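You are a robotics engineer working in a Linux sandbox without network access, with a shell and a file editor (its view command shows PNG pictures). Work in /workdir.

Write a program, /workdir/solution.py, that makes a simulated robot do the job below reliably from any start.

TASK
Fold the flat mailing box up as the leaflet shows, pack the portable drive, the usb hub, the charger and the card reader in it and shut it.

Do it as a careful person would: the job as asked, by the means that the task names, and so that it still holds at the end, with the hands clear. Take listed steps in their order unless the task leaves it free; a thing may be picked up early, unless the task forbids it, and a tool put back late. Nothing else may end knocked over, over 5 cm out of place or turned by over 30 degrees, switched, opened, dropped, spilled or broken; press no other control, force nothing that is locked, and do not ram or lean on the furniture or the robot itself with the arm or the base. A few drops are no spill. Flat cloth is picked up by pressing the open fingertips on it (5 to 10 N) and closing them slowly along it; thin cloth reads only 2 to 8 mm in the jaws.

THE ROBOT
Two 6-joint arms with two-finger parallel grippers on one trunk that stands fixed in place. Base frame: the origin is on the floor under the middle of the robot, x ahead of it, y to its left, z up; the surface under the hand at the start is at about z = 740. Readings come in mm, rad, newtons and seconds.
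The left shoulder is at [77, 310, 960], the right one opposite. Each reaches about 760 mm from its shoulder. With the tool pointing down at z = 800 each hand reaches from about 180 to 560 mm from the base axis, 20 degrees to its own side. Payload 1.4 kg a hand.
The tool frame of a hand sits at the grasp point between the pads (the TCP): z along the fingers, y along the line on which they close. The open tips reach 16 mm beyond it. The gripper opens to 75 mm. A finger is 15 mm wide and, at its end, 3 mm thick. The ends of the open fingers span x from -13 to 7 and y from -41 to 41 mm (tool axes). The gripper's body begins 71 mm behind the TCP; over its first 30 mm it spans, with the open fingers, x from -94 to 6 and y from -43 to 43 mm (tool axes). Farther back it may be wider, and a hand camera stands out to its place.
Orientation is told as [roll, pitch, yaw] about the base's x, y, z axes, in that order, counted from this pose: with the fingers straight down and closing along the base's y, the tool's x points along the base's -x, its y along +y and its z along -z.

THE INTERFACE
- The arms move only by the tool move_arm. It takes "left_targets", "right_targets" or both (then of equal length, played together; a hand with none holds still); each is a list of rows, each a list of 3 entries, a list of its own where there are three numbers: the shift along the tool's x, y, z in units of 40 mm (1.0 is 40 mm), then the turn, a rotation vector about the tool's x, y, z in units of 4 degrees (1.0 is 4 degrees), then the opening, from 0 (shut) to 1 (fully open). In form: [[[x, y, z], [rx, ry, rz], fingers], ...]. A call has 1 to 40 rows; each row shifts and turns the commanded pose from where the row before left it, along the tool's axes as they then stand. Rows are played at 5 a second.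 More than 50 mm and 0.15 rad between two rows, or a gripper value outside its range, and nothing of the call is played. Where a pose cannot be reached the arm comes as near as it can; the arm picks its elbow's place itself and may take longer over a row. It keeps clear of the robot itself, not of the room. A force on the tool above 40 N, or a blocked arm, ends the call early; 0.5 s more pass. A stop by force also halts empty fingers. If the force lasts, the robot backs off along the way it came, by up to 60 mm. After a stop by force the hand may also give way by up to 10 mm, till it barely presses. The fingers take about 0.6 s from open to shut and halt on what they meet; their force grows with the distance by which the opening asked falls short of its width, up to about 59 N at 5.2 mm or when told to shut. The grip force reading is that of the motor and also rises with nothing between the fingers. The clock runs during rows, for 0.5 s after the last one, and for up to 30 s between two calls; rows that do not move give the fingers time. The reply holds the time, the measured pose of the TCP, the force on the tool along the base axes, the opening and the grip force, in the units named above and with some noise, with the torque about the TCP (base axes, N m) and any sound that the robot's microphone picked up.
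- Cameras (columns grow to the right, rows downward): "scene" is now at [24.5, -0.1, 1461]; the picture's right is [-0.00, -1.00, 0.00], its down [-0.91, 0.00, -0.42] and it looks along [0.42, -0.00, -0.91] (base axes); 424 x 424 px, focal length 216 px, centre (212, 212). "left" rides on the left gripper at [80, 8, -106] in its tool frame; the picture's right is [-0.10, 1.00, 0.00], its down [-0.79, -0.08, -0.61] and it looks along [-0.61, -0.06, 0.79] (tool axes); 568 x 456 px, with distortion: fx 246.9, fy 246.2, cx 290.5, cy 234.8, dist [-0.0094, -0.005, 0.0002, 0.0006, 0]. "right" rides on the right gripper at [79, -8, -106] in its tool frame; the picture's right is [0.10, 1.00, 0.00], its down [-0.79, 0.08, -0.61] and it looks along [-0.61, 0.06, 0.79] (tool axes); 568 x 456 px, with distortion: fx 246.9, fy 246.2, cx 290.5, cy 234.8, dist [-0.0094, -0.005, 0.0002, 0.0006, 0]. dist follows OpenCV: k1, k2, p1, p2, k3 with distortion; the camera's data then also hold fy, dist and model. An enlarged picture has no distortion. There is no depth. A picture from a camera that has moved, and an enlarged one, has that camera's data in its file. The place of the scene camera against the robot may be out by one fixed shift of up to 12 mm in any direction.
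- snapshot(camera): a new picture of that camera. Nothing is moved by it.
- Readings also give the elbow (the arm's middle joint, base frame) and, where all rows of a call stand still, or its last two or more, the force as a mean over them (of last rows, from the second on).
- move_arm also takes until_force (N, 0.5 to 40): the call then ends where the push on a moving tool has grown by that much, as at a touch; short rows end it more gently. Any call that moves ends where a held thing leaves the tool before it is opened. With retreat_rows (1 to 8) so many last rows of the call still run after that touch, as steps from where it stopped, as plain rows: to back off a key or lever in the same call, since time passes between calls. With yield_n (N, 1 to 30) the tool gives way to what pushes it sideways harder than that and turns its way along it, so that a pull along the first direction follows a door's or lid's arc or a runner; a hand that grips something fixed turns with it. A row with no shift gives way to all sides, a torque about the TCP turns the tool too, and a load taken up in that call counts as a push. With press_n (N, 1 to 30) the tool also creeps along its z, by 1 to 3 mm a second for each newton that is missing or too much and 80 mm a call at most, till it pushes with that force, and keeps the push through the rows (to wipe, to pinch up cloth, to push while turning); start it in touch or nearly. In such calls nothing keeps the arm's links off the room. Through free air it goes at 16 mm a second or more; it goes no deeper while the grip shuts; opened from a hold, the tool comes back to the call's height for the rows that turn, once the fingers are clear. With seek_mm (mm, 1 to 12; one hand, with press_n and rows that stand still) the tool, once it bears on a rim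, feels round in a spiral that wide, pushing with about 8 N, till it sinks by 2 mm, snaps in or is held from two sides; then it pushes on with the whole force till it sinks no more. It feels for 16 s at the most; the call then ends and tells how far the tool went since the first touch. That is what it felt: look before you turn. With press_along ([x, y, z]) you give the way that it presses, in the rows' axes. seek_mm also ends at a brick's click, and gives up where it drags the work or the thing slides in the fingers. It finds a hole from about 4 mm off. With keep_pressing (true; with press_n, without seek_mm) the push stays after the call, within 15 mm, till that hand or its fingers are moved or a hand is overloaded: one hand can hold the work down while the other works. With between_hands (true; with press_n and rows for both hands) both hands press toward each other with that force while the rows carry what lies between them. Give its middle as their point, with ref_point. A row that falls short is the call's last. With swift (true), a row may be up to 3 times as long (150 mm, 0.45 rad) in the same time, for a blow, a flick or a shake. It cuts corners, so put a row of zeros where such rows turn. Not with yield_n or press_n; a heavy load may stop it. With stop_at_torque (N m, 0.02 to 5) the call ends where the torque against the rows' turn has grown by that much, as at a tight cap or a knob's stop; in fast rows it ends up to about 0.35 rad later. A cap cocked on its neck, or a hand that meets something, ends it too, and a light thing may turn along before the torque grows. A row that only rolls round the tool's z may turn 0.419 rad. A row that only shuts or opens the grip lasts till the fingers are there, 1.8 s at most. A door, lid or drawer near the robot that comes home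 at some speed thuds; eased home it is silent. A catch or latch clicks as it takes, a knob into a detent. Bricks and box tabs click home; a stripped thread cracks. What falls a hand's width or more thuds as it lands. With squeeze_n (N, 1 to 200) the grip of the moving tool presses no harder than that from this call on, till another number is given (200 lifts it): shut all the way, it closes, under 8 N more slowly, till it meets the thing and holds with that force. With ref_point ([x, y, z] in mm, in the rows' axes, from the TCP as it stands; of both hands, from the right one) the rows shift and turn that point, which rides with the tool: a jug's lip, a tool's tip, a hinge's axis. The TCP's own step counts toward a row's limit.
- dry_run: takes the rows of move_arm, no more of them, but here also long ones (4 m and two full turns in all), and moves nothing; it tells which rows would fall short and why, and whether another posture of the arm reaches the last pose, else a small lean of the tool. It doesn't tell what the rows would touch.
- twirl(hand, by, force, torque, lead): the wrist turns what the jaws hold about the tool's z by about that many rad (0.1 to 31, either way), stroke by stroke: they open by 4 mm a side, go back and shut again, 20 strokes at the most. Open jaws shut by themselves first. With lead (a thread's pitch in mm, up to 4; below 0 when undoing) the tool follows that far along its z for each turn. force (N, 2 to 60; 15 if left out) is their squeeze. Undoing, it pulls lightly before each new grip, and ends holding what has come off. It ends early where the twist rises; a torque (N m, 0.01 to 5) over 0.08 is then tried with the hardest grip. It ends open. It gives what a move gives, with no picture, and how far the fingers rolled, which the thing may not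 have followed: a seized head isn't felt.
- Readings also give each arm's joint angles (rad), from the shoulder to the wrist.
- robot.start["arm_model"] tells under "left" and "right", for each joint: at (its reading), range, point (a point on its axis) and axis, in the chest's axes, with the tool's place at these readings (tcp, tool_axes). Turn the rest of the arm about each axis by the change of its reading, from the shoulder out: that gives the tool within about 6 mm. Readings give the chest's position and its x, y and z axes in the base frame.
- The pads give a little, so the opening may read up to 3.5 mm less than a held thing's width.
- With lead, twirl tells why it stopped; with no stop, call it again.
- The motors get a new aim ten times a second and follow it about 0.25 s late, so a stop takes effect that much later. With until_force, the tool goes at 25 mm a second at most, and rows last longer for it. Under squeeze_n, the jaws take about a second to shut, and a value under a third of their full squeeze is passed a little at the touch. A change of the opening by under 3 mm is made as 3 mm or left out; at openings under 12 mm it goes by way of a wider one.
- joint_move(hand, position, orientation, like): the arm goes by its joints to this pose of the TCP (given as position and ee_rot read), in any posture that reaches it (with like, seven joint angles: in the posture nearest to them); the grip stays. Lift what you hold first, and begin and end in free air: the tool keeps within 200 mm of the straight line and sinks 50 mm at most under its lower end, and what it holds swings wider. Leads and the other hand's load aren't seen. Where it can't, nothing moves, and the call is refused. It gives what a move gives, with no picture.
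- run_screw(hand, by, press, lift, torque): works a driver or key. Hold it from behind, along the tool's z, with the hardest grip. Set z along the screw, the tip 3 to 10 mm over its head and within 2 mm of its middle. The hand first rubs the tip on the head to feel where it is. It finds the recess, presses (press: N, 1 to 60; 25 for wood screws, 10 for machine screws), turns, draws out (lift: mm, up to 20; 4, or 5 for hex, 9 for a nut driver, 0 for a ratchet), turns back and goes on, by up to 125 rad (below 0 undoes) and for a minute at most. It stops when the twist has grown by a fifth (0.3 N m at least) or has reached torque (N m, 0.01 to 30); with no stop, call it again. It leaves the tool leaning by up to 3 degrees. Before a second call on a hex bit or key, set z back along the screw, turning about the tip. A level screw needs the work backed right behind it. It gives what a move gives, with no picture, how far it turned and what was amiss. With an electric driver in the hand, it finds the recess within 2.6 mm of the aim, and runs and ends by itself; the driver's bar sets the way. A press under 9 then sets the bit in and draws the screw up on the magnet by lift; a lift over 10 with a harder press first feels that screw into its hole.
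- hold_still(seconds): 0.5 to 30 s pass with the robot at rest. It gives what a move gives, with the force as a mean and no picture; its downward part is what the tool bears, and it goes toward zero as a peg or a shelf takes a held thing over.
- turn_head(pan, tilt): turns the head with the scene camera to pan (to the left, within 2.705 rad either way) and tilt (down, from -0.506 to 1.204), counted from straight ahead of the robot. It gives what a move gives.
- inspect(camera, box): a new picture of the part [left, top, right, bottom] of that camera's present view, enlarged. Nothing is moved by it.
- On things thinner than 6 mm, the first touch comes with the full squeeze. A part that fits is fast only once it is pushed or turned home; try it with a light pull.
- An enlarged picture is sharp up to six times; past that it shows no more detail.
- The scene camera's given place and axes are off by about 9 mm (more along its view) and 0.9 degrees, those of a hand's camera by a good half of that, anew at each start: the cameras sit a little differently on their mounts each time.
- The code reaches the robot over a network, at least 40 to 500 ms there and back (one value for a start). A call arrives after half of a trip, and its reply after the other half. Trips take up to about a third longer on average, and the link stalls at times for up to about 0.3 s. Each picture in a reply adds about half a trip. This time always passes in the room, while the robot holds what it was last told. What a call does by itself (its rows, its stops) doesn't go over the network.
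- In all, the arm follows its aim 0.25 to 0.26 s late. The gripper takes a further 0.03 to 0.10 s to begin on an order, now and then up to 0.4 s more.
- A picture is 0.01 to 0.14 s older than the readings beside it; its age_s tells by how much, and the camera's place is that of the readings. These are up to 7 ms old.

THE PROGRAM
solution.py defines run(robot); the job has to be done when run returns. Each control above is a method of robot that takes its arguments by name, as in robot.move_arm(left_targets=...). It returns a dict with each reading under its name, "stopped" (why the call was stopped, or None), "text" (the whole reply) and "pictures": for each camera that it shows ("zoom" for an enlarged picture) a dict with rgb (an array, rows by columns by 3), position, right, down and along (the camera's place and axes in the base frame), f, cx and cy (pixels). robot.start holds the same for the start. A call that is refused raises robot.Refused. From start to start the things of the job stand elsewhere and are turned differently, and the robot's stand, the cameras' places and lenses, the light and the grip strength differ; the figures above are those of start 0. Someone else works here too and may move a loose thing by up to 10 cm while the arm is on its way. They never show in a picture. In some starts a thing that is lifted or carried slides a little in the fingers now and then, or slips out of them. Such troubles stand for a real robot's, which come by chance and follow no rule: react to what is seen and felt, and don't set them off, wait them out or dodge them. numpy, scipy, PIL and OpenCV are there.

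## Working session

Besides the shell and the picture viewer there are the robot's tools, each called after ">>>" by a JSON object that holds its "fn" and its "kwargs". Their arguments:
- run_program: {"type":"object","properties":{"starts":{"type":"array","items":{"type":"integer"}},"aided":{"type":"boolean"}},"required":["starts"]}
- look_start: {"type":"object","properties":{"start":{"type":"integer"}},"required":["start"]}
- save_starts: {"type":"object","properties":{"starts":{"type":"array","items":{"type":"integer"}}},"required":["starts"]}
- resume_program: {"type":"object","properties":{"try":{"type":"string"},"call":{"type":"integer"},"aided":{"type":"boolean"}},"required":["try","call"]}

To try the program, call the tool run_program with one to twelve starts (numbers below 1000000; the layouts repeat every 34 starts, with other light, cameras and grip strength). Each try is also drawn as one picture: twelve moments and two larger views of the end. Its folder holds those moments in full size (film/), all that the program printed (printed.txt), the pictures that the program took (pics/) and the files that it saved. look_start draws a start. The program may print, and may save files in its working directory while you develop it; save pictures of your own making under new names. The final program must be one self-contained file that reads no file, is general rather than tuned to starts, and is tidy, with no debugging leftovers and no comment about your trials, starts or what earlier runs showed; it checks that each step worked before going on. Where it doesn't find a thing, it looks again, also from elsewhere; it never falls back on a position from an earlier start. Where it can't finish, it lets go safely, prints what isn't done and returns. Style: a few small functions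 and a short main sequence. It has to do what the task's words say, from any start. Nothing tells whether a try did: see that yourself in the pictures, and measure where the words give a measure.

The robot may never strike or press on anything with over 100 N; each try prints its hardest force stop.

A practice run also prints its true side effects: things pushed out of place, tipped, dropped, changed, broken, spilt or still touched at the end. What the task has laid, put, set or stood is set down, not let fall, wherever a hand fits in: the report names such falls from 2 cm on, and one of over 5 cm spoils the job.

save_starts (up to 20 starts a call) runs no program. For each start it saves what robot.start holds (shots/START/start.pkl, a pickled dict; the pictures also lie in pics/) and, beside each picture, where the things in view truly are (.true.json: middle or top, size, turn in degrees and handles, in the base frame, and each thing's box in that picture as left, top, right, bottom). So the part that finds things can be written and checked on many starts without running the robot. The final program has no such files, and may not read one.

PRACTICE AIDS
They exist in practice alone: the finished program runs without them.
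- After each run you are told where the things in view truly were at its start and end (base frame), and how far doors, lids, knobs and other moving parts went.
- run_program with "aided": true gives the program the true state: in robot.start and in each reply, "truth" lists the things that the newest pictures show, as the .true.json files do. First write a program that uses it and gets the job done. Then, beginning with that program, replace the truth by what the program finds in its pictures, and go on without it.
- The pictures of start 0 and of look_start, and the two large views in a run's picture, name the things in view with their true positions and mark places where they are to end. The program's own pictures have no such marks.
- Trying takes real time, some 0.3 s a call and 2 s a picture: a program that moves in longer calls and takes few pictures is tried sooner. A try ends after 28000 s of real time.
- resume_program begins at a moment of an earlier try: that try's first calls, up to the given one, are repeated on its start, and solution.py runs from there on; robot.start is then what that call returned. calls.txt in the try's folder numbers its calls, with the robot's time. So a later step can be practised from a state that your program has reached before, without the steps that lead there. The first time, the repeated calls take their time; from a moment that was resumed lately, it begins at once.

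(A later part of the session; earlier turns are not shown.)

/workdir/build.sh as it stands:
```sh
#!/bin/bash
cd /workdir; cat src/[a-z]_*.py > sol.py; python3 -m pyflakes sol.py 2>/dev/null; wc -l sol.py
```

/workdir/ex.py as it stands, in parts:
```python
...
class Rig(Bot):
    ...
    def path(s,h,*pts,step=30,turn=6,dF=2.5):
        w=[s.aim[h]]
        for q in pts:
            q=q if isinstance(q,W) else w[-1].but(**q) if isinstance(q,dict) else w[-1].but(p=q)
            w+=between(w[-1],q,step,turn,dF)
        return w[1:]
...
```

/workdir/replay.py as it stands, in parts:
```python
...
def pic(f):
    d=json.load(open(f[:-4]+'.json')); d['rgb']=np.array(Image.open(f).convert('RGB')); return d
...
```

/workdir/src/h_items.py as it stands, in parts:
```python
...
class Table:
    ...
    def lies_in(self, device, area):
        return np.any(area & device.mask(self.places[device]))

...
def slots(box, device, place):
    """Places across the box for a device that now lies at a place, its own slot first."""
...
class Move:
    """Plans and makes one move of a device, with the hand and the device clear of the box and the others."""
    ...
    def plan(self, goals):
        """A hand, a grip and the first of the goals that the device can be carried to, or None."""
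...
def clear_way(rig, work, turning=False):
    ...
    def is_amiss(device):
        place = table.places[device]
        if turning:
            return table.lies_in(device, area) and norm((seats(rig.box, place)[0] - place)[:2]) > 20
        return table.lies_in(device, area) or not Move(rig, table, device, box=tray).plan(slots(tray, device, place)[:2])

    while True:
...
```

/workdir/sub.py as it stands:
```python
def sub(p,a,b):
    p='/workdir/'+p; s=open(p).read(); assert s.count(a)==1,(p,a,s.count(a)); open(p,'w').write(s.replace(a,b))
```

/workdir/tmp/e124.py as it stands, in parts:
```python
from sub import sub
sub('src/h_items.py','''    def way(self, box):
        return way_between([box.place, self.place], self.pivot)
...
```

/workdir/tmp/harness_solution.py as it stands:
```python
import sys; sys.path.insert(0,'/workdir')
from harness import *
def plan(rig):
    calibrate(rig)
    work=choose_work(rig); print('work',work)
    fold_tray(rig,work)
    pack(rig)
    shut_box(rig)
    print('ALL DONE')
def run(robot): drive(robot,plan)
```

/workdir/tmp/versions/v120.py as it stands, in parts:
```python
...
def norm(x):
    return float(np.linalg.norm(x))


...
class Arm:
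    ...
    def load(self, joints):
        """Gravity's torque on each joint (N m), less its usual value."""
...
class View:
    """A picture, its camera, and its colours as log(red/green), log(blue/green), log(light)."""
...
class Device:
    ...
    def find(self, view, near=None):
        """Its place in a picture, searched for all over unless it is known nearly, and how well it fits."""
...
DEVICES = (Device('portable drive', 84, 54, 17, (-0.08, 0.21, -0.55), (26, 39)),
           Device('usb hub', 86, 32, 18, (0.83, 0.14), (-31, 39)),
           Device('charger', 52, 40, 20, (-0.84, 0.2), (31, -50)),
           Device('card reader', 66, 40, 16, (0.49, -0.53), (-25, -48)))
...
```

View /workdir/tmp/m.png

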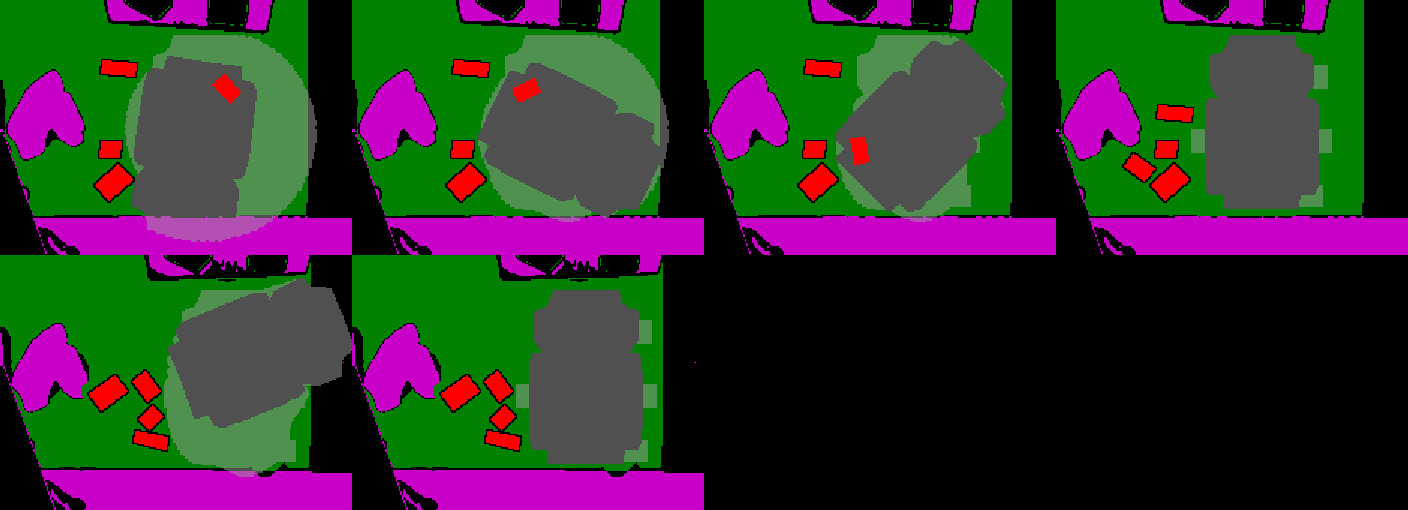

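```bash
cd /workdir; python3 - <<'E'
from sub import sub
sub('src/h_items.py','''        return table.lies_in(device, area) or not Move(rig, table, device, box=tray).plan(slots(tray, device, place)[:2])
''','''        goals = slots(tray, device, place)[:2]
        return table.lies_in(device, area) or not Move(rig, table, device, box=tray).plan(goals)
''')
E
./build.sh; cat > tmp/wide.py <<'E'
import sys; sys.path.insert(0,'/workdir'); sys.path.insert(0,'/workdir/tmp/versions')
from replay import *
import v120
np.set_printoptions(precision=0,suppress=True)
for run in sorted(glob.glob('/workdir/runs/120_*'))+sorted(glob.glob('/workdir/runs/115_*')):
    fs=[f for f in sorted(glob.glob(run+'/pics/*zoom.json'))[3:] if json.load(open(f))['f']<480]
    fs=fs[:1]+fs[1:][::-1][::4][:3]; out=[]
    for f in fs:
        P=pic(f[:-5]+'.png'); a,qa=v120.DEVICES[0].find(v120.View(P)); b,qb=DEVICES[0].find(View(P))
        out.append(f'{qa:.2f}>{qb:.2f} d{norm((a-b)[:2]):.0f}')
    print(run[-11:],*out,sep=' | ')
E
time python3 tmp/wide.py; cp tmp/harness_solution.py solution.py
```

```text
1966 sol.py
120_start20 | 0.74>0.77 d1 | 0.65>0.80 d5 | 0.76>0.81 d1 | 0.74>0.76 d1
120_start21 | 0.76>0.78 d2 | 0.67>0.85 d3 | 0.77>0.78 d1 | 0.76>0.78 d1
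120_start22 | 0.77>0.70 d2 | 0.64>0.82 d3 | 0.76>0.69 d2 | 0.76>0.69 d2
120_start23 | 0.70>0.70 d1 | 0.64>0.76 d3 | 0.61>0.72 d3 | 0.69>0.71 d2
120_start24 | 0.71>0.63 d4 | 0.59>0.79 d6 | 0.71>0.62 d3 | 0.71>0.63 d4
120_start25 | 0.52>0.82 d2 | 0.65>0.83 d4 | 0.56>0.83 d1 | 0.53>0.83 d2
120_start26 | 0.48>0.76 d3
120_start27 | 0.70>0.81 d1 | 0.62>0.77 d6 | 0.70>0.79 d3 | 0.70>0.80 d1
115_start35 | 0.67>0.65 d0 | 0.61>0.80 d4 | 0.67>0.64 d0 | 0.66>0.65 d2
115_start36 | 0.73>0.76 d0 | 0.64>0.83 d4 | 0.73>0.76 d0 | 0.73>0.76 d0
115_start37 | 0.63>0.70 d2 | 0.63>0.70 d2
115_start38 | 0.68>0.69 d0 | 0.61>0.78 d6 | 0.67>0.69 d0 | 0.68>0.70 d0
115_start40 | 0.78>0.79 d0 | 0.71>0.85 d4 | 0.69>0.83 d2 | 0.78>0.78 d0
115_start41 | 0.75>0.80 d1 | 0.65>0.82 d5 | 0.74>0.76 d1 | 0.75>0.78 d2
115_start43 | 0.70>0.65 d1 | 0.58>0.78 d2 | 0.69>0.65 d1 | 0.70>0.66 d1
115_start44 | 0.76>0.78 d1 | 0.63>0.80 d4 | 0.63>0.75 d4 | 0.72>0.80 d1
real	0m22.486s
user	0m21.619s
sys	0m0.848s
```

>>> {"fn": "run_program", "kwargs": {"starts": [23,25,32,33], "aided": true}}

```text
start 23: the program ran to its end; ended at 1543 s after 957 calls; force stops 0; side effects: none; picture: runs/123_start23/film.png
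truly, at the start (base frame, mm): flat mailing box middle [414.0, 67.0, 741.0], turned -114.0 degrees; portable drive middle [301.0, 259.0, 748.0], turned -84.0 degrees; flat mailing box inside top [415.0, 66.0, 743.0], turned -114.0 degrees; usb hub middle [492.0, 277.0, 749.0], turned 85.0 degrees; charger middle [525.0, -155.0, 750.0], turned -124.0 degrees; card reader middle [424.0, -159.0, 748.0], turned 126.0 degrees; flat mailing box left front ear middle [375.0, 219.0, 741.0], turned to -0.0 degrees (shut 90.0, open 0.0); flat mailing box inner wall middle [280.0, 125.0, 741.0], turned to 0.0 degrees (shut 90.0, open 0.0); flat mailing box wall top middle [303.0, 115.0, 741.0], turned to -0.0 degrees (shut 90.0, open 0.0); flat mailing box front wall middle [327.0, 105.0, 741.0], turned to -0.0 degrees (shut 90.0, open 0.0); flat mailing box left side middle [463.0, 181.0, 741.0], turned to 0.0 degrees (shut 90.0, open 0.0); supply tester middle [220.0, -610.0, 751.0], turned -176.0 degrees; flat mailing box right front ear middle [275.0, -8.0, 741.0], turned to -0.0 degrees (shut 90.0, open 0.0); flat mailing box left back ear middle [549.0, 143.0, 741.0], turned to 0.0 degrees (shut 90.0, open 0.0); purple cloth middle [496.0, 446.0, 760.0], its own corners [[442.0, 372.0, 742.0], [510.0, 419.0, 741.0], [621.0, 441.0, 741.0], [391.0, 527.0, 741.0]], 31% lying open; flat mailing box back wall middle [500.0, 29.0, 741.0], turned to -0.0 degrees (shut 90.0, open 0.0)
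truly, at the end (base frame, mm): flat mailing box middle [369.0, -80.0, 741.0], turned -89.0 degrees; portable drive middle [391.0, -43.0, 751.0], turned -177.0 degrees; flat mailing box inside top [371.0, -80.0, 743.0], turned -89.0 degrees; usb hub middle [334.0, -43.0, 752.0], turned 1.0 degrees; charger middle [357.0, -209.0, 750.0], turned -102.0 degrees; card reader middle [423.0, -202.0, 748.0], turned 91.0 degrees; air bulb middle [295.0, 535.0, 784.0], turned -90.0 degrees; key brush middle [295.0, 595.0, 781.0], turned -90.0 degrees; supply tester middle [220.0, -610.0, 751.0], turned -176.0 degrees; flat mailing box right side middle [372.0, -182.0, 764.0], turned to 89.5 degrees (shut 90.0, open 0.0); lens pen middle [295.0, 655.0, 773.0], turned -90.0 degrees; purple cloth middle [496.0, 446.0, 760.0], its own corners [[442.0, 372.0, 742.0], [510.0, 419.0, 741.0], [621.0, 441.0, 741.0], [391.0, 527.0, 741.0]], 31% lying open; wide supply plug middle [76.0, -606.0, 745.0], turned 165.0 degrees; flat mailing box wall top middle [301.0, -82.0, 786.0], turned to 91.7 degrees (shut 90.0, open 0.0); flat mailing box right back ear middle [438.0, -155.0, 764.0], turned to 92.8 degrees (shut 90.0, open 0.0); flat mailing box front wall middle [297.0, -82.0, 764.0], turned to 89.4 degrees (shut 90.0, open 0.0)
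truly, parts that move: flat mailing box left front ear turns from 90 (shut) to 0 (open) degrees: -0 at the start, -42.7 to 150.3 on the way, 89.6 at the end; flat mailing box inner wall turns from 90 (shut) to 0 (open) degrees: 0 at the start, 0 to 110.8 on the way, 87.3 at the end; flat mailing box wall top turns from 90 (shut) to 0 (open) degrees: -0 at the start, -0 to 98.6 on the way, 91.7 at the end; flat mailing box front wall turns from 90 (shut) to 0 (open) degrees: -0 at the start, -0 to 95.8 on the way, 89.4 at the end; flat mailing box left side turns from 90 (shut) to 0 (open) degrees: 0 at the start, 0 to 151.6 on the way, 91.6 at the end; flat mailing box right front ear turns from 90 (shut) to 0 (open) degrees: -0 at the start, -49.1 to 158.2 on the way, 89.6 at the end; flat mailing box left back ear turns from 90 (shut) to 0 (open) degrees: 0 at the start, -42.7 to 172.1 on the way, 89.4 at the end; flat mailing box back wall turns from 90 (shut) to 0 (open) degrees: -0 at the start, -1.4 to 35.5 on the way, 33.1 at the end
work Work(place=array([351.,  25.,   0.]), first=-1, pivot=0)
   TROUBLE in play: stopped in row 3 (right hand): the held thing left the tool; the commanded pose is now the measured one
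moving the charger: stopped in row 3 (right hand): the held thing left the tool; the commanded pose is now the measured one
462 roll_front:1334 r[-69 -70 5] lag[0 0 2] F[2 2 15] o9.0 IW=96 WT=85 @351,29,2 tilt1  heard: click, click
ENDED GiveUp('packing the charger and the card reader') [('plan', 7), ('pack', 1712)]
end t=1539 calls=957 real=2026 cpu=109

start 25: the program ran to its end; ended at 1118 s after 828 calls; force stops 0; side effects: none; picture: runs/123_start25/film.png
truly, at the start (base frame, mm): flat mailing box middle [283.0, 26.0, 741.0], turned -66.0 degrees; portable drive middle [254.0, 287.0, 748.0], turned 161.0 degrees; flat mailing box inside top [285.0, 26.0, 743.0], turned -66.0 degrees; usb hub middle [330.0, 253.0, 749.0], turned 0.0 degrees; charger middle [280.0, -177.0, 750.0], turned -156.0 degrees; card reader middle [432.0, -189.0, 748.0], turned -146.0 degrees; flat mailing box left back ear middle [318.0, 177.0, 741.0], turned to 0.0 degrees (shut 90.0, open 0.0); flat mailing box left lid wing middle [407.0, 206.0, 741.0], turned to 0.0 degrees (shut 90.0, open 0.0); flat mailing box right front ear middle [246.0, -127.0, 741.0], turned to -0.0 degrees (shut 90.0, open 0.0); flat mailing box right side middle [334.0, -88.0, 741.0], turned to 0.0 degrees (shut 90.0, open 0.0); flat mailing box front wall middle [197.0, -13.0, 741.0], turned to -0.0 degrees (shut 90.0, open 0.0); flat mailing box wall top middle [174.0, -24.0, 741.0], turned to -0.0 degrees (shut 90.0, open 0.0); flat mailing box left side middle [233.0, 139.0, 741.0], turned to 0.0 degrees (shut 90.0, open 0.0); flat mailing box inner wall middle [151.0, -34.0, 741.0], turned to -0.0 degrees (shut 90.0, open 0.0); flat mailing box back wall middle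 [370.0, 64.0, 741.0], turned to -0.0 degrees (shut 90.0, open 0.0); flat mailing box lid middle [451.0, 100.0, 741.0], turned to -0.0 degrees (shut 90.0, open 0.0)
truly, at the end (base frame, mm): flat mailing box middle [387.0, 65.0, 741.0], turned -178.0 degrees; portable drive middle [429.0, 40.0, 751.0], turned 93.0 degrees; flat mailing box inside top [387.0, 64.0, 743.0], turned -178.0 degrees; usb hub middle [426.0, 99.0, 752.0], turned -89.0 degrees; air bulb middle [195.0, 485.0, 784.0], turned -90.0 degrees; key brush middle [195.0, 545.0, 781.0], turned -90.0 degrees; purple cloth middle [396.0, 396.0, 760.0], its own corners [[342.0, 322.0, 742.0], [410.0, 369.0, 741.0], [521.0, 391.0, 741.0], [291.0, 477.0, 741.0]], 31% lying open; lens pen middle [195.0, 605.0, 773.0], turned -90.0 degrees; flat mailing box wall top middle [385.0, 134.0, 787.0], turned to 88.5 degrees (shut 90.0, open 0.0); flat mailing box front wall middle [385.0, 137.0, 764.0], turned to 89.4 degrees (shut 90.0, open 0.0); flat mailing box inner wall middle [385.0, 130.0, 765.0], turned to 90.6 degrees (shut 90.0, open 0.0); flat mailing box lid flap middle [386.0, 125.0, 763.0], turned to 84.7 degrees (shut 90.0, open 0.0); kit tray middle [376.0, 640.0, 753.0], turned -90.0 degrees; supply tester middle [120.0, -660.0, 751.0], turned -176.0 degrees; flat mailing box right side middle [286.0, 62.0, 764.0], turned to 89.7 degrees (shut 90.0, open 0.0); flat mailing box right lid wing middle [292.0, 57.0, 767.0], turned to 93.4 degrees (shut 90.0, open 0.0)
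truly, parts that move: flat mailing box left back ear turns from 90 (shut) to 0 (open) degrees: 0 at the start, -37.6 to 172 on the way, 89.5 at the end; flat mailing box left lid wing turns from 90 (shut) to 0 (open) degrees: 0 at the start, 0 to 172 on the way, 94.2 at the end; flat mailing box right front ear turns from 90 (shut) to 0 (open) degrees: -0 at the start, -37.5 to 159.9 on the way, 89.6 at the end; flat mailing box right side turns from 90 (shut) to 0 (open) degrees: 0 at the start, 0 to 150.1 on the way, 89.7 at the end; flat mailing box front wall turns from 90 (shut) to 0 (open) degrees: -0 at the start, -0 to 100.1 on the way, 89.4 at the end; flat mailing box wall top turns from 90 (shut) to 0 (open) degrees: -0 at the start, -0 to 97.7 on the way, 88.5 at the end; flat mailing box left side turns from 90 (shut) to 0 (open) degrees: 0 at the start, 0 to 150.2 on the way, 91.4 at the end; flat mailing box inner wall turns from 90 (shut) to 0 (open) degrees: -0 at the start, -0 to 111.3 on the way, 90.6 at the end
work Work(place=array([351.,  25.,   0.]), first=1, pivot=0)
503 roll_front:1334 r[-72 -72 3] lag[3 2 4] F[1 -1 10] o9.0   heard: click, click
   TROUBLE in play: stopped in row 5 (left hand): the arm was blocked (hand on something outside); the commanded pose is now the measured one
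folding the tuck flap: stopped in row 5 (left hand): the arm was blocked (hand on something outside); the commanded pose is now the measured one
ALL DONE
end t=1117 calls=828 real=1604 cpu=53

start 32: the program ran to its end; ended at 604 s after 378 calls; force stops 0; side effects: none; picture: runs/123_start32/film.png
truly, at the start (base frame, mm): flat mailing box middle [430.0, 22.0, 741.0], turned 82.0 degrees; portable drive middle [279.0, 240.0, 748.0], turned -138.0 degrees; flat mailing box inside top [429.0, 22.0, 743.0], turned 82.0 degrees; usb hub middle [582.0, 224.0, 749.0], turned 174.0 degrees; charger middle [305.0, -166.0, 750.0], turned -79.0 degrees; card reader middle [415.0, -206.0, 748.0], turned 133.0 degrees; flat mailing box right back ear middle [355.0, 158.0, 741.0], turned to 0.0 degrees (shut 90.0, open 0.0); flat mailing box right lid wing middle [263.0, 161.0, 741.0], turned to 0.0 degrees (shut 90.0, open 0.0); flat mailing box right side middle [448.0, 145.0, 741.0], turned to 0.0 degrees (shut 90.0, open 0.0); flat mailing box back wall middle [337.0, 35.0, 741.0], turned to -0.0 degrees (shut 90.0, open 0.0); flat mailing box left back ear middle [320.0, -88.0, 741.0], turned to 0.0 degrees (shut 90.0, open 0.0); flat mailing box lid middle [249.0, 48.0, 741.0], turned to -0.0 degrees (shut 90.0, open 0.0); flat mailing box left lid wing middle [230.0, -64.0, 741.0], turned to 0.0 degrees (shut 90.0, open 0.0); flat mailing box left side middle [413.0, -101.0, 741.0], turned to 0.0 degrees (shut 90.0, open 0.0); flat mailing box right front ear middle [544.0, 131.0, 741.0], turned to -0.0 degrees (shut 90.0, open 0.0); purple cloth middle [446.0, 396.0, 760.0], its own corners [[392.0, 322.0, 742.0], [460.0, 369.0, 741.0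], [571.0, 391.0, 741.0], [341.0, 477.0, 741.0]], 31% lying open
truly, at the end (base frame, mm): flat mailing box middle [401.0, 32.0, 742.0], turned -126.0 degrees; portable drive middle [250.0, 249.0, 748.0], turned -138.0 degrees; flat mailing box inside top [403.0, 31.0, 743.0], turned -126.0 degrees; usb hub middle [582.0, 224.0, 749.0], turned 174.0 degrees; charger middle [361.0, 273.0, 750.0], turned -1.0 degrees; card reader middle [507.0, 249.0, 748.0], turned -136.0 degrees; air bulb middle [245.0, 485.0, 784.0], turned -90.0 degrees; key brush middle [245.0, 545.0, 781.0], turned -90.0 degrees; purple cloth middle [446.0, 396.0, 760.0], its own corners [[392.0, 322.0, 742.0], [460.0, 369.0, 741.0], [571.0, 391.0, 741.0], [341.0, 477.0, 741.0]], 31% lying open; lens pen middle [245.0, 605.0, 773.0], turned -90.0 degrees; flat mailing box left front ear middle [396.0, 189.0, 742.0], turned to 0.1 degrees (shut 90.0, open 0.0); flat mailing box inner wall middle [284.0, 118.0, 742.0], turned to 0.2 degrees (shut 90.0, open 0.0); supply tester middle [170.0, -660.0, 751.0], turned -176.0 degrees; flat mailing box wall top middle [304.0, 103.0, 742.0], turned to 0.1 degrees (shut 90.0, open 0.0); flat mailing box right back ear middle [404.0, -123.0, 742.0], turned to 0.1 degrees (shut 90.0, open 0.0); flat mailing box front wall middle [325.0, 87.0, 742.0], turned to 0.0 degrees (shut 90.0, open 0.0)
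truly, parts that move: flat mailing box right back ear turns from 90 (shut) to 0 (open) degrees: 0 at the start, 0 to 0.1 on the way, 0.1 at the end; flat mailing box right lid wing turns from 90 (shut) to 0 (open) degrees: 0 at the start, 0 to 0.9 on the way, 0.9 at the end; flat mailing box right side turns from 90 (shut) to 0 (open) degrees: 0 at the start, 0 to 0.4 on the way, 0.3 at the end; flat mailing box back wall turns from 90 (shut) to 0 (open) degrees: -0 at the start, -0.1 to -0 on the way, -0 at the end; flat mailing box left back ear turns from 90 (shut) to 0 (open) degrees: 0 at the start, 0 to 0.5 on the way, 0.4 at the end; flat mailing box lid turns from 90 (shut) to 0 (open) degrees: -0 at the start, -0 to 0.1 on the way, -0 at the end; flat mailing box left lid wing turns from 90 (shut) to 0 (open) degrees: 0 at the start, 0 to 0.7 on the way, 0.7 at the end; flat mailing box left side turns from 90 (shut) to 0 (open) degrees: 0 at the start, 0 to 0.3 on the way, 0.3 at the end
work Work(place=array([371.,   0.,   0.]), first=1, pivot=0)
moving the portable drive: the left hand is not where it should be
ENDED GiveUp('turning the flat box') [('plan', 6), ('fold_tray', 1920), ('straighten_blank', 1913), ('ensure', 1898)]
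end t=603 calls=378 real=763 cpu=45

start 33: the program ran to its end; ended at 1645 s after 986 calls; force stops 0; side effects: none; picture: runs/123_start33/film.png
truly, at the start (base frame, mm): flat mailing box middle [482.0, -90.0, 741.0], turned -158.0 degrees; portable drive middle [391.0, 263.0, 748.0], turned -142.0 degrees; flat mailing box inside top [483.0, -92.0, 743.0], turned -158.0 degrees; usb hub middle [295.0, 112.0, 749.0], turned 169.0 degrees; charger middle [215.0, -162.0, 750.0], turned -138.0 degrees; card reader middle [300.0, -163.0, 748.0], turned -90.0 degrees; flat mailing box right side middle [368.0, -137.0, 741.0], turned to 0.0 degrees (shut 90.0, open 0.0); flat mailing box right back ear middle [403.0, -224.0, 741.0], turned to 0.0 degrees (shut 90.0, open 0.0); flat mailing box right front ear middle [331.0, -48.0, 741.0], turned to -0.0 degrees (shut 90.0, open 0.0); flat mailing box inner wall middle [427.0, 44.0, 741.0], turned to 0.0 degrees (shut 90.0, open 0.0); flat mailing box wall top middle [437.0, 21.0, 741.0], turned to -0.0 degrees (shut 90.0, open 0.0); flat mailing box right lid wing middle [448.0, -306.0, 741.0], turned to 0.0 degrees (shut 90.0, open 0.0); flat mailing box back wall middle [518.0, -177.0, 741.0], turned to -0.0 degrees (shut 90.0, open 0.0); flat mailing box front wall middle [447.0, -3.0, 741.0], turned to -0.0 degrees (shut 90.0, open 0.0); flat mailing box lid middle [552.0, -260.0, 741.0], turned to -0.0 degrees (shut 90.0, open 0.0); flat mailing box left front ear middle [560.0, 46.0, 741.0], turned to -0.0 degrees (shut 90.0, open 0.0)
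truly, at the end (base frame, mm): flat mailing box middle [382.0, 91.0, 741.0], turned -177.0 degrees; portable drive middle [421.0, 68.0, 751.0], turned 92.0 degrees; flat mailing box inside top [382.0, 89.0, 743.0], turned -177.0 degrees; card reader middle [334.0, 115.0, 751.0], turned 92.0 degrees; air bulb middle [245.0, 485.0, 784.0], turned -90.0 degrees; key brush middle [245.0, 545.0, 781.0], turned -90.0 degrees; purple cloth middle [446.0, 396.0, 760.0], its own corners [[392.0, 322.0, 742.0], [460.0, 369.0, 741.0], [571.0, 391.0, 741.0], [341.0, 477.0, 741.0]], 31% lying open; lens pen middle [245.0, 605.0, 773.0], turned -90.0 degrees; flat mailing box wall top middle [379.0, 160.0, 787.0], turned to 90.2 degrees (shut 90.0, open 0.0); flat mailing box front wall middle [379.0, 163.0, 764.0], turned to 89.4 degrees (shut 90.0, open 0.0); flat mailing box inner wall middle [379.0, 156.0, 764.0], turned to 88.9 degrees (shut 90.0, open 0.0); flat mailing box lid flap middle [380.0, 151.0, 768.0], turned to 86.7 degrees (shut 90.0, open 0.0); supply tester middle [170.0, -660.0, 751.0], turned -176.0 degrees; flat mailing box right side middle [281.0, 87.0, 764.0], turned to 89.7 degrees (shut 90.0, open 0.0); flat mailing box right lid wing middle [287.0, 83.0, 769.0], turned to 94.6 degrees (shut 90.0, open 0.0); flat mailing box lid middle [383.0, 84.0, 786.0], turned to 92.9 degrees (shut 90.0, open 0.0)
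truly, parts that move: flat mailing box right side turns from 90 (shut) to 0 (open) degrees: 0 at the start, 0 to 151.6 on the way, 89.7 at the end; flat mailing box right back ear turns from 90 (shut) to 0 (open) degrees: 0 at the start, -43 to 172 on the way, 90.2 at the end; flat mailing box right front ear turns from 90 (shut) to 0 (open) degrees: -0 at the start, -43 to 149.1 on the way, 89.6 at the end; flat mailing box inner wall turns from 90 (shut) to 0 (open) degrees: 0 at the start, 0 to 111.8 on the way, 88.9 at the end; flat mailing box wall top turns from 90 (shut) to 0 (open) degrees: -0 at the start, -0 to 98.6 on the way, 90.2 at the end; flat mailing box right lid wing turns from 90 (shut) to 0 (open) degrees: 0 at the start, 0 to 172 on the way, 94.6 at the end; flat mailing box back wall turns from 90 (shut) to 0 (open) degrees: -0 at the start, -1.3 to 90.7 on the way, 87.3 at the end; flat mailing box front wall turns from 90 (shut) to 0 (open) degrees: -0 at the start, -0 to 97.8 on the way, 89.4 at the end
work Work(place=array([371., -75.,   0.]), first=-1, pivot=0)
moving the usb hub: the fingers missed it
672 roll_front:1334 r[-69 -69 7] lag[0 -1 0] F[2 1 9] o8.9 IW=98 WT=82 @374,-68,1 tilt1  heard: click, click
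ALL DONE
end t=1644 calls=986 real=2134 cpu=78
```

```bash
cd /workdir; grep -n "LOOK\|@\|TROUBLE\|moving" runs/123_start23/trace.txt | awk -F: '$1>300' | grep -v "HOVER\|WEAK" | cut -d: -f2- | cut -c1-190 | sed -n 1,75p
```

```text
639 t1008 LOOK q0.75 [366.5 -81.8   1.5] true-[ 2.5  0.8 -0.5]  0.1s
654 t1031 LOOK q0.75 [366.5 -81.8   1.5] true-[ 2.5  0.8 -0.5]  0.1s
668 t1051 LOOK q0.75 [366.5 -81.8   1.5] true-[ 2.5  0.8 -0.5]  0.1s
682 t1071 LOOK q0.75 [366.5 -81.8   1.5] true-[ 2.5  0.8 -0.5]  0.1s
696 t1092 LOOK q0.75 [366.5 -81.8   1.5] true-[ 2.5  0.8 -0.5]  0.1s
710 t1112 LOOK q0.75 [366.5 -81.8   1.5] true-[ 2.5  0.8 -0.5]  0.1s
725 t1138 LOOK q0.75 [366.5 -81.8   1.5] true-[ 2.5  1.8 -0.5]  0.1s
752 t1190 LOOK q0.75 [366.5 -81.8   1.5] true-[ 2.5  1.8 -0.5]  0.1s
766 t1210 LOOK q0.75 [366.5 -81.8   1.5] true-[ 2.5  1.8 -0.5]  0.1s
792 t1259 LOOK q0.75 [366.5 -81.8   1.5] true-[ 2.5  1.8 -0.5]  0.1s
806 t1283 LOOK q0.75 [366.8 -81.2   1.4] true-[ 2.2  1.2 -0.4]  0.1s
833 t1331 LOOK q0.76 [366.8 -81.2   1.4] true-[ 2.2  1.2 -0.4]  0.1s
859 t1375 LOOK q0.75 [366.8 -81.5   1.4] true-[ 2.2  1.5 -0.4]  0.1s
886 t1428 LOOK q0.75 [366.8 -81.2   1.4] true-[ 2.2  1.2 -0.4]  0.1s
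912 t1473 LOOK q0.75 [366.8 -81.2   1.4] true-[ 2.2  1.2 -0.4]  0.1s
938 t1518 LOOK q0.75 [366.8 -81.2   1.4] true-[ 2.2  1.2 -0.4]  0.1s
952 t1539 LOOK q0.75 [366.8 -81.2   1.4] true-[ 2.2  1.2 -0.4]  0.1s
```

```bash
cd /workdir; grep -v "HOVER\|WEAK\|carry:" runs/123_start32/trace.txt | cut -c1-200 | tail -62; grep "drag_blank" runs/123_start33/trace.txt runs/123_start25/trace.txt | cut -d: -f2- | cut -c1-200
```

```text
2 park:726 @430,22,172 dri:279,240,8,y-138 hub:582,224,9,y174 cha:305,-166,10,y-79 rea:415,-206,8,y133 
4 t5 LOOK q0.68 [438.   25.  171.9] true-[-8.  -3.   0.1]  0.1s
5 t5 LOOK q0.69 [438.2  24.8 171.9] true-[-8.2 -2.8  0.1]  0.1s
73 t123 LOOK q0.69 [438.2  24.8 171.9] true-[-8.2 -2.8  0.1]  0.1s
141 t243 LOOK q0.69 [438.2  24.8 171.9] true-[-8.2 -2.8  0.1]  0.1s
work Work(place=array([371.,   0.,   0.]), first=1, pivot=0)
187 t299 LOOK q0.68 [ 426.2   27.3 -188.1] true-[  3.8  -5.3 360.1]  0.1s
207 t333 LOOK q0.67 [ 426.7   27.3 -188.1] true-[  4.3  -6.3 360.1]  0.1s
214 drag_blank:1095 l[8 -82 11] lag[0 3 1] F[1 0 1] r[92 80 11] lag[0 -1 2] F[0 0 1]  
215 drag_blank:1096 l[9 -83 2] lag[-1 4 0] F[-1 -1 10] r[94 82 3] lag[-2 -3 0] F[0 0 10]  
216 drag_blank:1097 l[89 -10 5] lag[9 6 -2] F[0 -1 3] r[-3 132 3] lag[-24 -7 0] F[3 2 6] @429,11,-150 rea:562,-2,11,y173 
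217 drag_blank:1098 l[96 -8 81] lag[1 4 0] F[0 0 -1] r[-26 125 82] lag[-1 0 -1] F[-1 0 -1] @431,12,-149 
219 t358 LOOK q0.74 [ 426.5   18.4 -149.4] true-[ 4.5 -6.4  0.4]  0.2s
220 t358 LOOK q0.73 [ 427.2   18.7 -149.4] true-[ 3.8 -6.7  0.4]  0.1s
227 drag_blank:1095 l[-34 -40 13] lag[1 4 0] F[-1 -1 0] r[134 38 11] lag[-2 -2 1] F[-1 0 0]  
228 drag_blank:1096 l[-33 -40 2] lag[1 4 1] F[-2 -1 10] r[136 37 3] lag[-3 -1 0] F[2 1 12]  
229 drag_blank:1097 l[44 -46 5] lag[11 -1 -2] F[-1 1 3] r[59 118 2] lag[-30 13 0] F[5 0 7] @430,6,-123 rea:550,51,11,y-159 
230 drag_blank:1098 l[52 -48 80] lag[3 1 0] F[0 -1 -1] r[29 128 82] lag[0 3 -1] F[0 1 -1] @433,7,-121 rea:552,55,11,y-158 
232 t384 LOOK q0.87 [ 429.1   14.6 -121.3] true-[ 3.9 -7.6  0.3]  0.2s
233 t384 LOOK q0.87 [ 429.9   14.3 -121.3] true-[ 3.1 -7.3  0.3]  0.1s
240 drag_blank:1095 l[-42 6 13] lag[3 1 0] F[1 0 1] r[140 -8 11] lag[0 1 1] F[2 -1 1]  
241 drag_blank:1096 l[-44 5 2] lag[4 2 0] F[0 -1 8] r[142 -9 3] lag[-2 2 0] F[0 1 9]  
242 drag_blank:1097 l[-4 -55 4] lag[10 -6 -2] F[0 0 2] r[96 81 2] lag[-20 24 0] F[3 -4 7] @437,10,-109 rea:542,76,11,y-147 
243 drag_blank:1098 l[2 -62 81] lag[4 1 -1] F[0 -1 -1] r[75 103 81] lag[0 2 0] F[1 0 0]  
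245 t409 LOOK q0.86 [ 433.2   17.8 -108.1] true-[ 4.8 -7.8  0.1]  0.2s
246 t409 LOOK q0.86 [ 433.7   17.8 -108.1] true-[ 4.3 -7.8  0.1]  0.1s
253 drag_blank:1095 l[-39 25 11] lag[4 2 1] F[0 -3 0] r[136 -28 12] lag[-1 0 1] F[1 0 0]  
254 drag_blank:1096 l[-40 23 2] lag[4 5 1] F[0 0 10] r[137 -29 3] lag[-2 2 0] F[0 2 10]  
255 drag_blank:1097 l[-16 -69 5] lag[9 -9 -2] F[-1 1 2] r[114 44 2] lag[-20 27 0] F[4 -4 7] @438,19,-98 rea:530,99,11,y-137 
256 drag_blank:1098 l[-11 -77 80] lag[4 -1 1] F[0 1 -1] r[95 70 81] lag[0 1 0] F[0 0 0] @440,21,-97 
258 t434 LOOK q0.85 [435.1  28.2 -97.3] true-[ 4.9 -7.2  0.3]  0.2s
259 t434 LOOK q0.86 [435.6  28.2 -97.5] true-[ 4.4 -7.2  0.5]  0.1s
279 t465 LOOK q0.85 [435.6  28.2 -97.3] true-[ 4.4 -7.2  0.3]  0.1s
286 drag_blank:1095 l[-32 44 12] lag[3 -1 0] F[1 0 1] r[130 -43 11] lag[-1 0 1] F[0 -1 1]  
287 drag_blank:1096 l[-34 43 2] lag[5 1 1] F[0 1 8] r[131 -45 3] lag[-3 2 0] F[1 -1 11]  
288 drag_blank:1097 l[-29 -71 5] lag[8 -10 -2] F[-1 2 4] r[126 13 3] lag[-14 27 0] F[2 -3 6] @432,30,-83 
289 drag_blank:1098 l[-25 -78 80] lag[4 -2 1] F[-1 -1 -1] r[114 41 81] lag[-1 -1 -1] F[1 0 0] @433,31,-82 
291 t490 LOOK q0.85 [427.6  39.2 -82.2] true-[ 5.4 -8.2  0.2]  0.2s
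292 t490 LOOK q0.85 [428.3  39.2 -82.2] true-[ 4.7 -8.2  0.2]  0.1s
299 drag_blank:1095 l[-18 63 13] lag[3 -1 0] F[0 0 2] r[116 -61 12] lag[-1 -1 1] F[0 0 1]  
300 drag_blank:1096 l[-18 63 2] lag[3 -1 1] F[-1 -1 9] r[117 -64 3] lag[-2 1 0] F[1 1 10]  
301 drag_blank:1097 l[-43 -57 5] lag[5 -10 -2] F[-1 2 2] r[123 0 3] lag[-5 23 0] F[2 -4 6] @414,39,-56 
302 drag_blank:1098 l[-41 -66 82] lag[3 -2 -1] F[0 0 -1] r[119 22 82] lag[-1 0 -2] F[1 -1 -1] @416,40,-55 
304 t516 LOOK q0.87 [409.7  46.6 -55.2] true-[ 6.3 -6.6  0.2]  0.1s
305 t516 LOOK q0.88 [410.2  46.9 -55.2] true-[ 5.8 -6.9  0.2]  0.1s
moving the portable drive: the left hand is not where it should be
341 let_go:746 l[-253 -3 132] lag[10 3 -128] F[0 -1 -1] o75.0  
345 t549 LOOK q0.88 [409.5  46.9 -55.1] true-[ 6.5 -6.9  0.1]  0.1s
365 t579 LOOK q0.88 [409.5  46.9 -55.1] true-[ 6.5 -6.9  0.1]  0.1s
372 drag_blank:1095 l[-7 72 11] lag[3 0 1] F[-1 0 0] r[105 -73 12] lag[-1 1 1] F[0 1 1]  
373 drag_blank:1096 l[-8 72 2] lag[3 0 1] F[-1 0 8] r[104 -75 3] lag[0 4 0] F[1 -1 8]  
374 drag_blank:1097 l[-43 -10 4] lag[-2 -11 -1] F[-1 1 3] r[128 -39 3] lag[7 25 0] F[0 -4 4] @401,33,-37 
375 drag_blank:1098 l[-45 -19 80] lag[0 -2 1] F[0 0 0] r[134 -15 84] lag[1 1 -3] F[-1 -1 0]  
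377 t603 LOOK q0.88 [395.   38.8 -35.9] true-[ 6.  -6.8 -0.1]  0.1s
378 t603 LOOK q0.88 [395.5  38.5 -35.9] true-[ 5.5 -6.5 -0.1]  0.1s
ENDED GiveUp('turning the flat box') [('plan', 6), ('fold_tray', 1920), ('straighten_blank', 1913), ('ensure', 1898)]
end t=603 calls=378 real=763 cpu=45
244 drag_blank:1095 l[-2 73 12] lag[4 3 1] F[-3 -2 1] r[98 -78 13] lag[0 1 -1] F[0 0 2]  
245 drag_blank:1096 l[-1 73 3] lag[3 3 0] F[-3 -2 9] r[99 -79 4] lag[-1 3 -2] F[2 -3 14]  
246 drag_blank:1097 l[-128 -50 6] lag[1 -14 -3] F[0 2 4] r[49 -39 5] lag[0 8 -2] F[0 -4 8] @405,-37,-25 rea:363,169,8,y-63 
247 drag_blank:1098 l[-131 -62 80] lag[4 -2 1] F[0 -1 -1] r[49 -28 81] lag[1 -3 0] F[0 0 0]  
277 drag_blank:1095 l[9 80 11] lag[2 1 1] F[0 0 0] r[89 -83 12] lag[-1 2 0] F[0 -1 0]  
278 drag_blank:1096 l[8 81 3] lag[3 0 0] F[-1 0 8] r[89 -83 3] lag[0 2 -1] F[0 0 8]  
279 drag_blank:1097 l[-27 43 5] lag[-9 -11 -2] F[1 4 6] r[100 -84 4] lag[2 2 -1] F[-2 -1 5] @389,-54,-12 
280 drag_blank:1098 l[-34 38 81] lag[-3 -5 0] F[-1 0 0] r[103 -83 82] lag[0 2 -2] F[-1 -2 0]  
290 drag_blank:1095 l[31 86 14] lag[0 2 -2] F[0 0 0] r[68 -92 11] lag[1 4 2] F[-1 1 1]  
291 drag_blank:1096 l[30 88 3] lag[1 0 0] F[0 1 9] r[68 -93 3] lag[1 5 -1] F[0 -1 9]  
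292 drag_blank:1097 l[10 76 5] lag[-8 -5 -2] F[0 1 3] r[71 -96 4] lag[4 4 -1] F[1 0 5] @381,-62,-6 
293 drag_blank:1098 l[3 74 80] lag[-1 -3 1] F[0 0 0] r[74 -93 82] lag[1 1 -1] F[0 0 -1]  
153 drag_blank:1095 l[87 85 12] lag[1 -3 1] F[0 0 1] r[10 -85 14] lag[2 3 -1] F[-1 -1 1]  
154 drag_blank:1096 l[87 86 4] lag[1 -4 -1] F[1 2 14] r[9 -84 4] lag[3 2 -1] F[0 -1 12]  
155 drag_blank:1097 l[152 32 3] lag[26 -27 -1] F[-2 4 8] r[40 -117 5] lag[0 5 -3] F[0 -1 5] @337,14,14 cha:282,-182,10,y-161 
156 drag_blank:1098 l[179 4 78] lag[-1 0 2] F[0 0 -1] r[41 -116 81] lag[0 4 0] F[0 0 0] @339,14,13 
198 drag_blank:1095 l[72 87 12] lag[0 0 1] F[0 1 0] r[23 -86 14] lag[6 -1 -1] F[0 0 0]  
199 drag_blank:1096 l[72 89 3] lag[0 -1 -1] F[-1 1 10] r[21 -88 4] lag[7 1 -1] F[-2 -1 11]  
200 drag_blank:1097 l[81 86 3] lag[27 -15 -1] F[-3 3 8] r[21 -88 5] lag[2 0 -3] F[0 -1 5] @342,15,11 
201 drag_blank:1098 l[109 69 82] lag[-1 2 -1] F[2 0 0] r[24 -92 83] lag[-1 4 -2] F[1 0 -1] @344,14,10 
210 drag_blank:1095 l[67 86 11] lag[0 2 2] F[0 0 1] r[32 -86 12] lag[0 -3 1] F[0 0 -1]  
211 drag_blank:1096 l[67 89 4] lag[0 -1 -1] F[0 1 12] r[31 -88 4] lag[2 -1 -1] F[0 0 11]  
212 drag_blank:1097 l[71 88 4] lag[23 -9 -1] F[-2 1 6] r[31 -87 6] lag[-4 -1 -3] F[1 0 5] @345,15,9 
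213 drag_blank:1098 l[93 78 83] lag[2 1 -2] F[1 -1 0] r[28 -91 82] lag[0 3 -1] F[0 0 -1] @347,15,9 
```

```bash
cd /workdir; grep "LOOK\|@\|TROUBLE\|moving\|cha:\|rea:" runs/123_start23/trace.txt | grep -v "HOVER\|WEAK\|turn_ear\|pinch\|lead_inner\|pry_side" | awk '$1<660' | cut -c1-170 | sed -n 5,200p | awk 'NR<22 || $1>440' 
```

```text
141 t230 LOOK q0.85 [396.   84.2 -23.5] true-[ 18.  -17.2  -0.5]  0.1s
182 t266 LOOK q0.84 [410.1  67.4 -23.6] true-[ 3.9 -0.4 -0.4]  0.1s
202 carry:1550 r[196 -155 5] lag[-2 -2 1] F[1 0 2] o39.9 @415,69,-24 cha:527,-154,10,y-122 
203 carry:1554 r[192 -157 31] lag[0 0 0] F[0 0 0] cha:519,-157,10,y-129  stopped in row 3 (right hand): the held thing left the tool; the commanded pose is now the measur
208 t296 LOOK q0.86 [412.1  69.9 -23.6] true-[ 2.9 -0.9 -0.4]  0.1s
229 carry:1554 r[187 -164 28] lag[2 -1 3] F[-1 0 -2] o39.3 cha:520,-156,33,y-130 
230 carry:1554 r[40 -253 30] lag[0 0 1] F[0 1 -2] o39.3 cha:351,-181,36,y-123 
231 carry:1554 r[40 -253 4] lag[1 0 0] F[1 0 4] o39.3 cha:351,-180,10,y-123 
236 t329 LOOK q0.86 [411.6  69.4 -23.7] true-[ 3.4 -0.4 -0.3]  0.1s
265 t383 LOOK q0.85 [411.6  69.4 -23.7] true-[ 3.4 -0.4 -0.3] RS=80(nan) RFE=-38(nan) RBE=-34(nan) 0.3s
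283 slide_box:1110 r[4 -159 22] lag[0 -1 1] F[1 1 0] o2.1 @355,26,0 
286 t407 LOOK q0.78 [351.2  25.5  -0.1] true-[3.8 0.5 0.1]  0.1s
316 t461 LOOK q0.80 [351.5  25.8  -0.2] true-[3.5 0.2 0.2] LS=84(83) LFE=-37(-36) LBE=-35(-36) 0.4s
368 t552 LOOK q0.76 [349.8  25.5   0.6] true-[ 3.2 -0.5  0.4] LFE=80(78) LBE=89(91) LS=80(79) 0.4s
371 grip_wall:1048 l[7 104 20] lag[3 0 3] F[-1 1 1] o2.1 LS=84 @353,27,0 
409 t635 LOOK q0.73 [349.   25.5   0.6] true-[ 4.   1.5 -0.6] RFE=84(83) RBE=90(nan) RS=78(78) 0.3s
414 raise_front:1254 l[45 73 134] lag[4 0 2] F[1 -1 0] o2.1 LS=80 FW=2 @417,-4,3 tilt45 
415 raise_front:1255 l[17 74 65] lag[6 -1 8] F[-1 0 7] o2.1 LS=83 LFE=89 FW=87 RFE=89 @385,-2,1 tilt87 
416 raise_front:1256 l[0 103 20] lag[0 0 0] F[-2 0 2] o2.1 LFE=79 FW=40 RFE=82 @355,25,0 tilt1 
419 t659 LOOK q0.80 [351.5  23.5   0.6] true-[ 3.5  1.5 -0.6] FW=40(nan) 0.2s
457 roll_front:1327 l[20 115 79] lag[2 0 1] F[1 -1 0] LBE=88 @351,29,2 
461 hold_down:1006 l[-69 83 43] lag[2 -6 7] F[-1 1 29] @351,29,2 tilt1 
462 roll_front:1334 r[-69 -70 5] lag[0 0 2] F[2 2 15] o9.0 IW=96 WT=85 @351,29,2 tilt1  heard: click, click
463 roll_front:1334 r[-69 -70 4] lag[0 0 3] F[-1 0 12] o9.0 IW=90 WT=91 @351,28,2 tilt1 
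464 roll_front:1334 r[-69 -70 4] lag[0 0 3] F[0 -1 10] o9.0 @351,28,2 tilt1 
475 t762 LOOK q0.83 [348.8  27.5   1.5] true-[ 2.2  0.5 -0.5] FW=86(nan) LS=89(90) RS=88(90) 0.3s
493 raise_back:1356 l[-31 103 60] lag[1 -1 1] F[1 -1 -2] o2.1 @351,29,1 tilt1 
494 come_down:1021 @352,29,2 tilt1 
495 come_down:1022 r[178 -151 11] lag[-1 1 3] F[-1 0 2] @352,29,2 tilt1 
496 raise_back:1358 r[175 -114 7] lag[1 2 7] F[0 -1 0] @352,30,2 tilt1 
497 raise_back:1359 l[-30 103 21] lag[0 -1 2] F[0 1 8] o2.1 r[176 -113 13] lag[-1 3 6] F[2 -1 -3] RLW=5 LS=92 L=5 BW=10 @356,30,2 tilt2 
498 raise_back:1360 r[66 -120 95] lag[-8 10 11] F[6 -2 -2] RLW=10 L=2 @346,25,-2 tilt3 
499 raise_back:1362 r[169 -159 48] lag[-2 1 1] F[-3 0 0] RLW=2 BW=36 @351,28,1 tilt1 
502 t803 LOOK q0.82 [349.2  27.2   1.7] true-[ 1.8  1.8 -0.7] BW=34(nan) L=-3(nan) 0.5s
534 carry:1554 l[23 40 53] lag[3 -1 4] F[-1 2 -2] o53.3 BW=34 @371,-79,2 dri:373,64,53,y-178,t3 cha:356,-209,10,y-103 rea:422,-201,8,y92 
540 t844 LOOK q0.74 [369.2 -81.5   1.7] true-[1.8 1.5 0.3]  0.1s
541 t844 LOOK q0.74 [369.2 -84.5   2.1] true-[ 1.8  4.5 -0.1]  0.1s
575 t903 LOOK q0.75 [369.2 -81.8   1.7] true-[2.8 1.8 0.3]  0.1s
606 carry:1560 l[-33 39 4] lag[2 0 3] F[2 -2 1] o38.0 @369,-81,1 
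609 t964 LOOK q0.75 [366.5 -81.8   1.5] true-[ 2.5  0.8 -0.5]  0.1s
624 t986 LOOK q0.75 [366.5 -81.8   1.5] true-[ 2.5  0.8 -0.5]  0.1s
639 t1008 LOOK q0.75 [366.5 -81.8   1.5] true-[ 2.5  0.8 -0.5]  0.1s
654 t1031 LOOK q0.75 [366.5 -81.8   1.5] true-[ 2.5  0.8 -0.5]  0.1s
```

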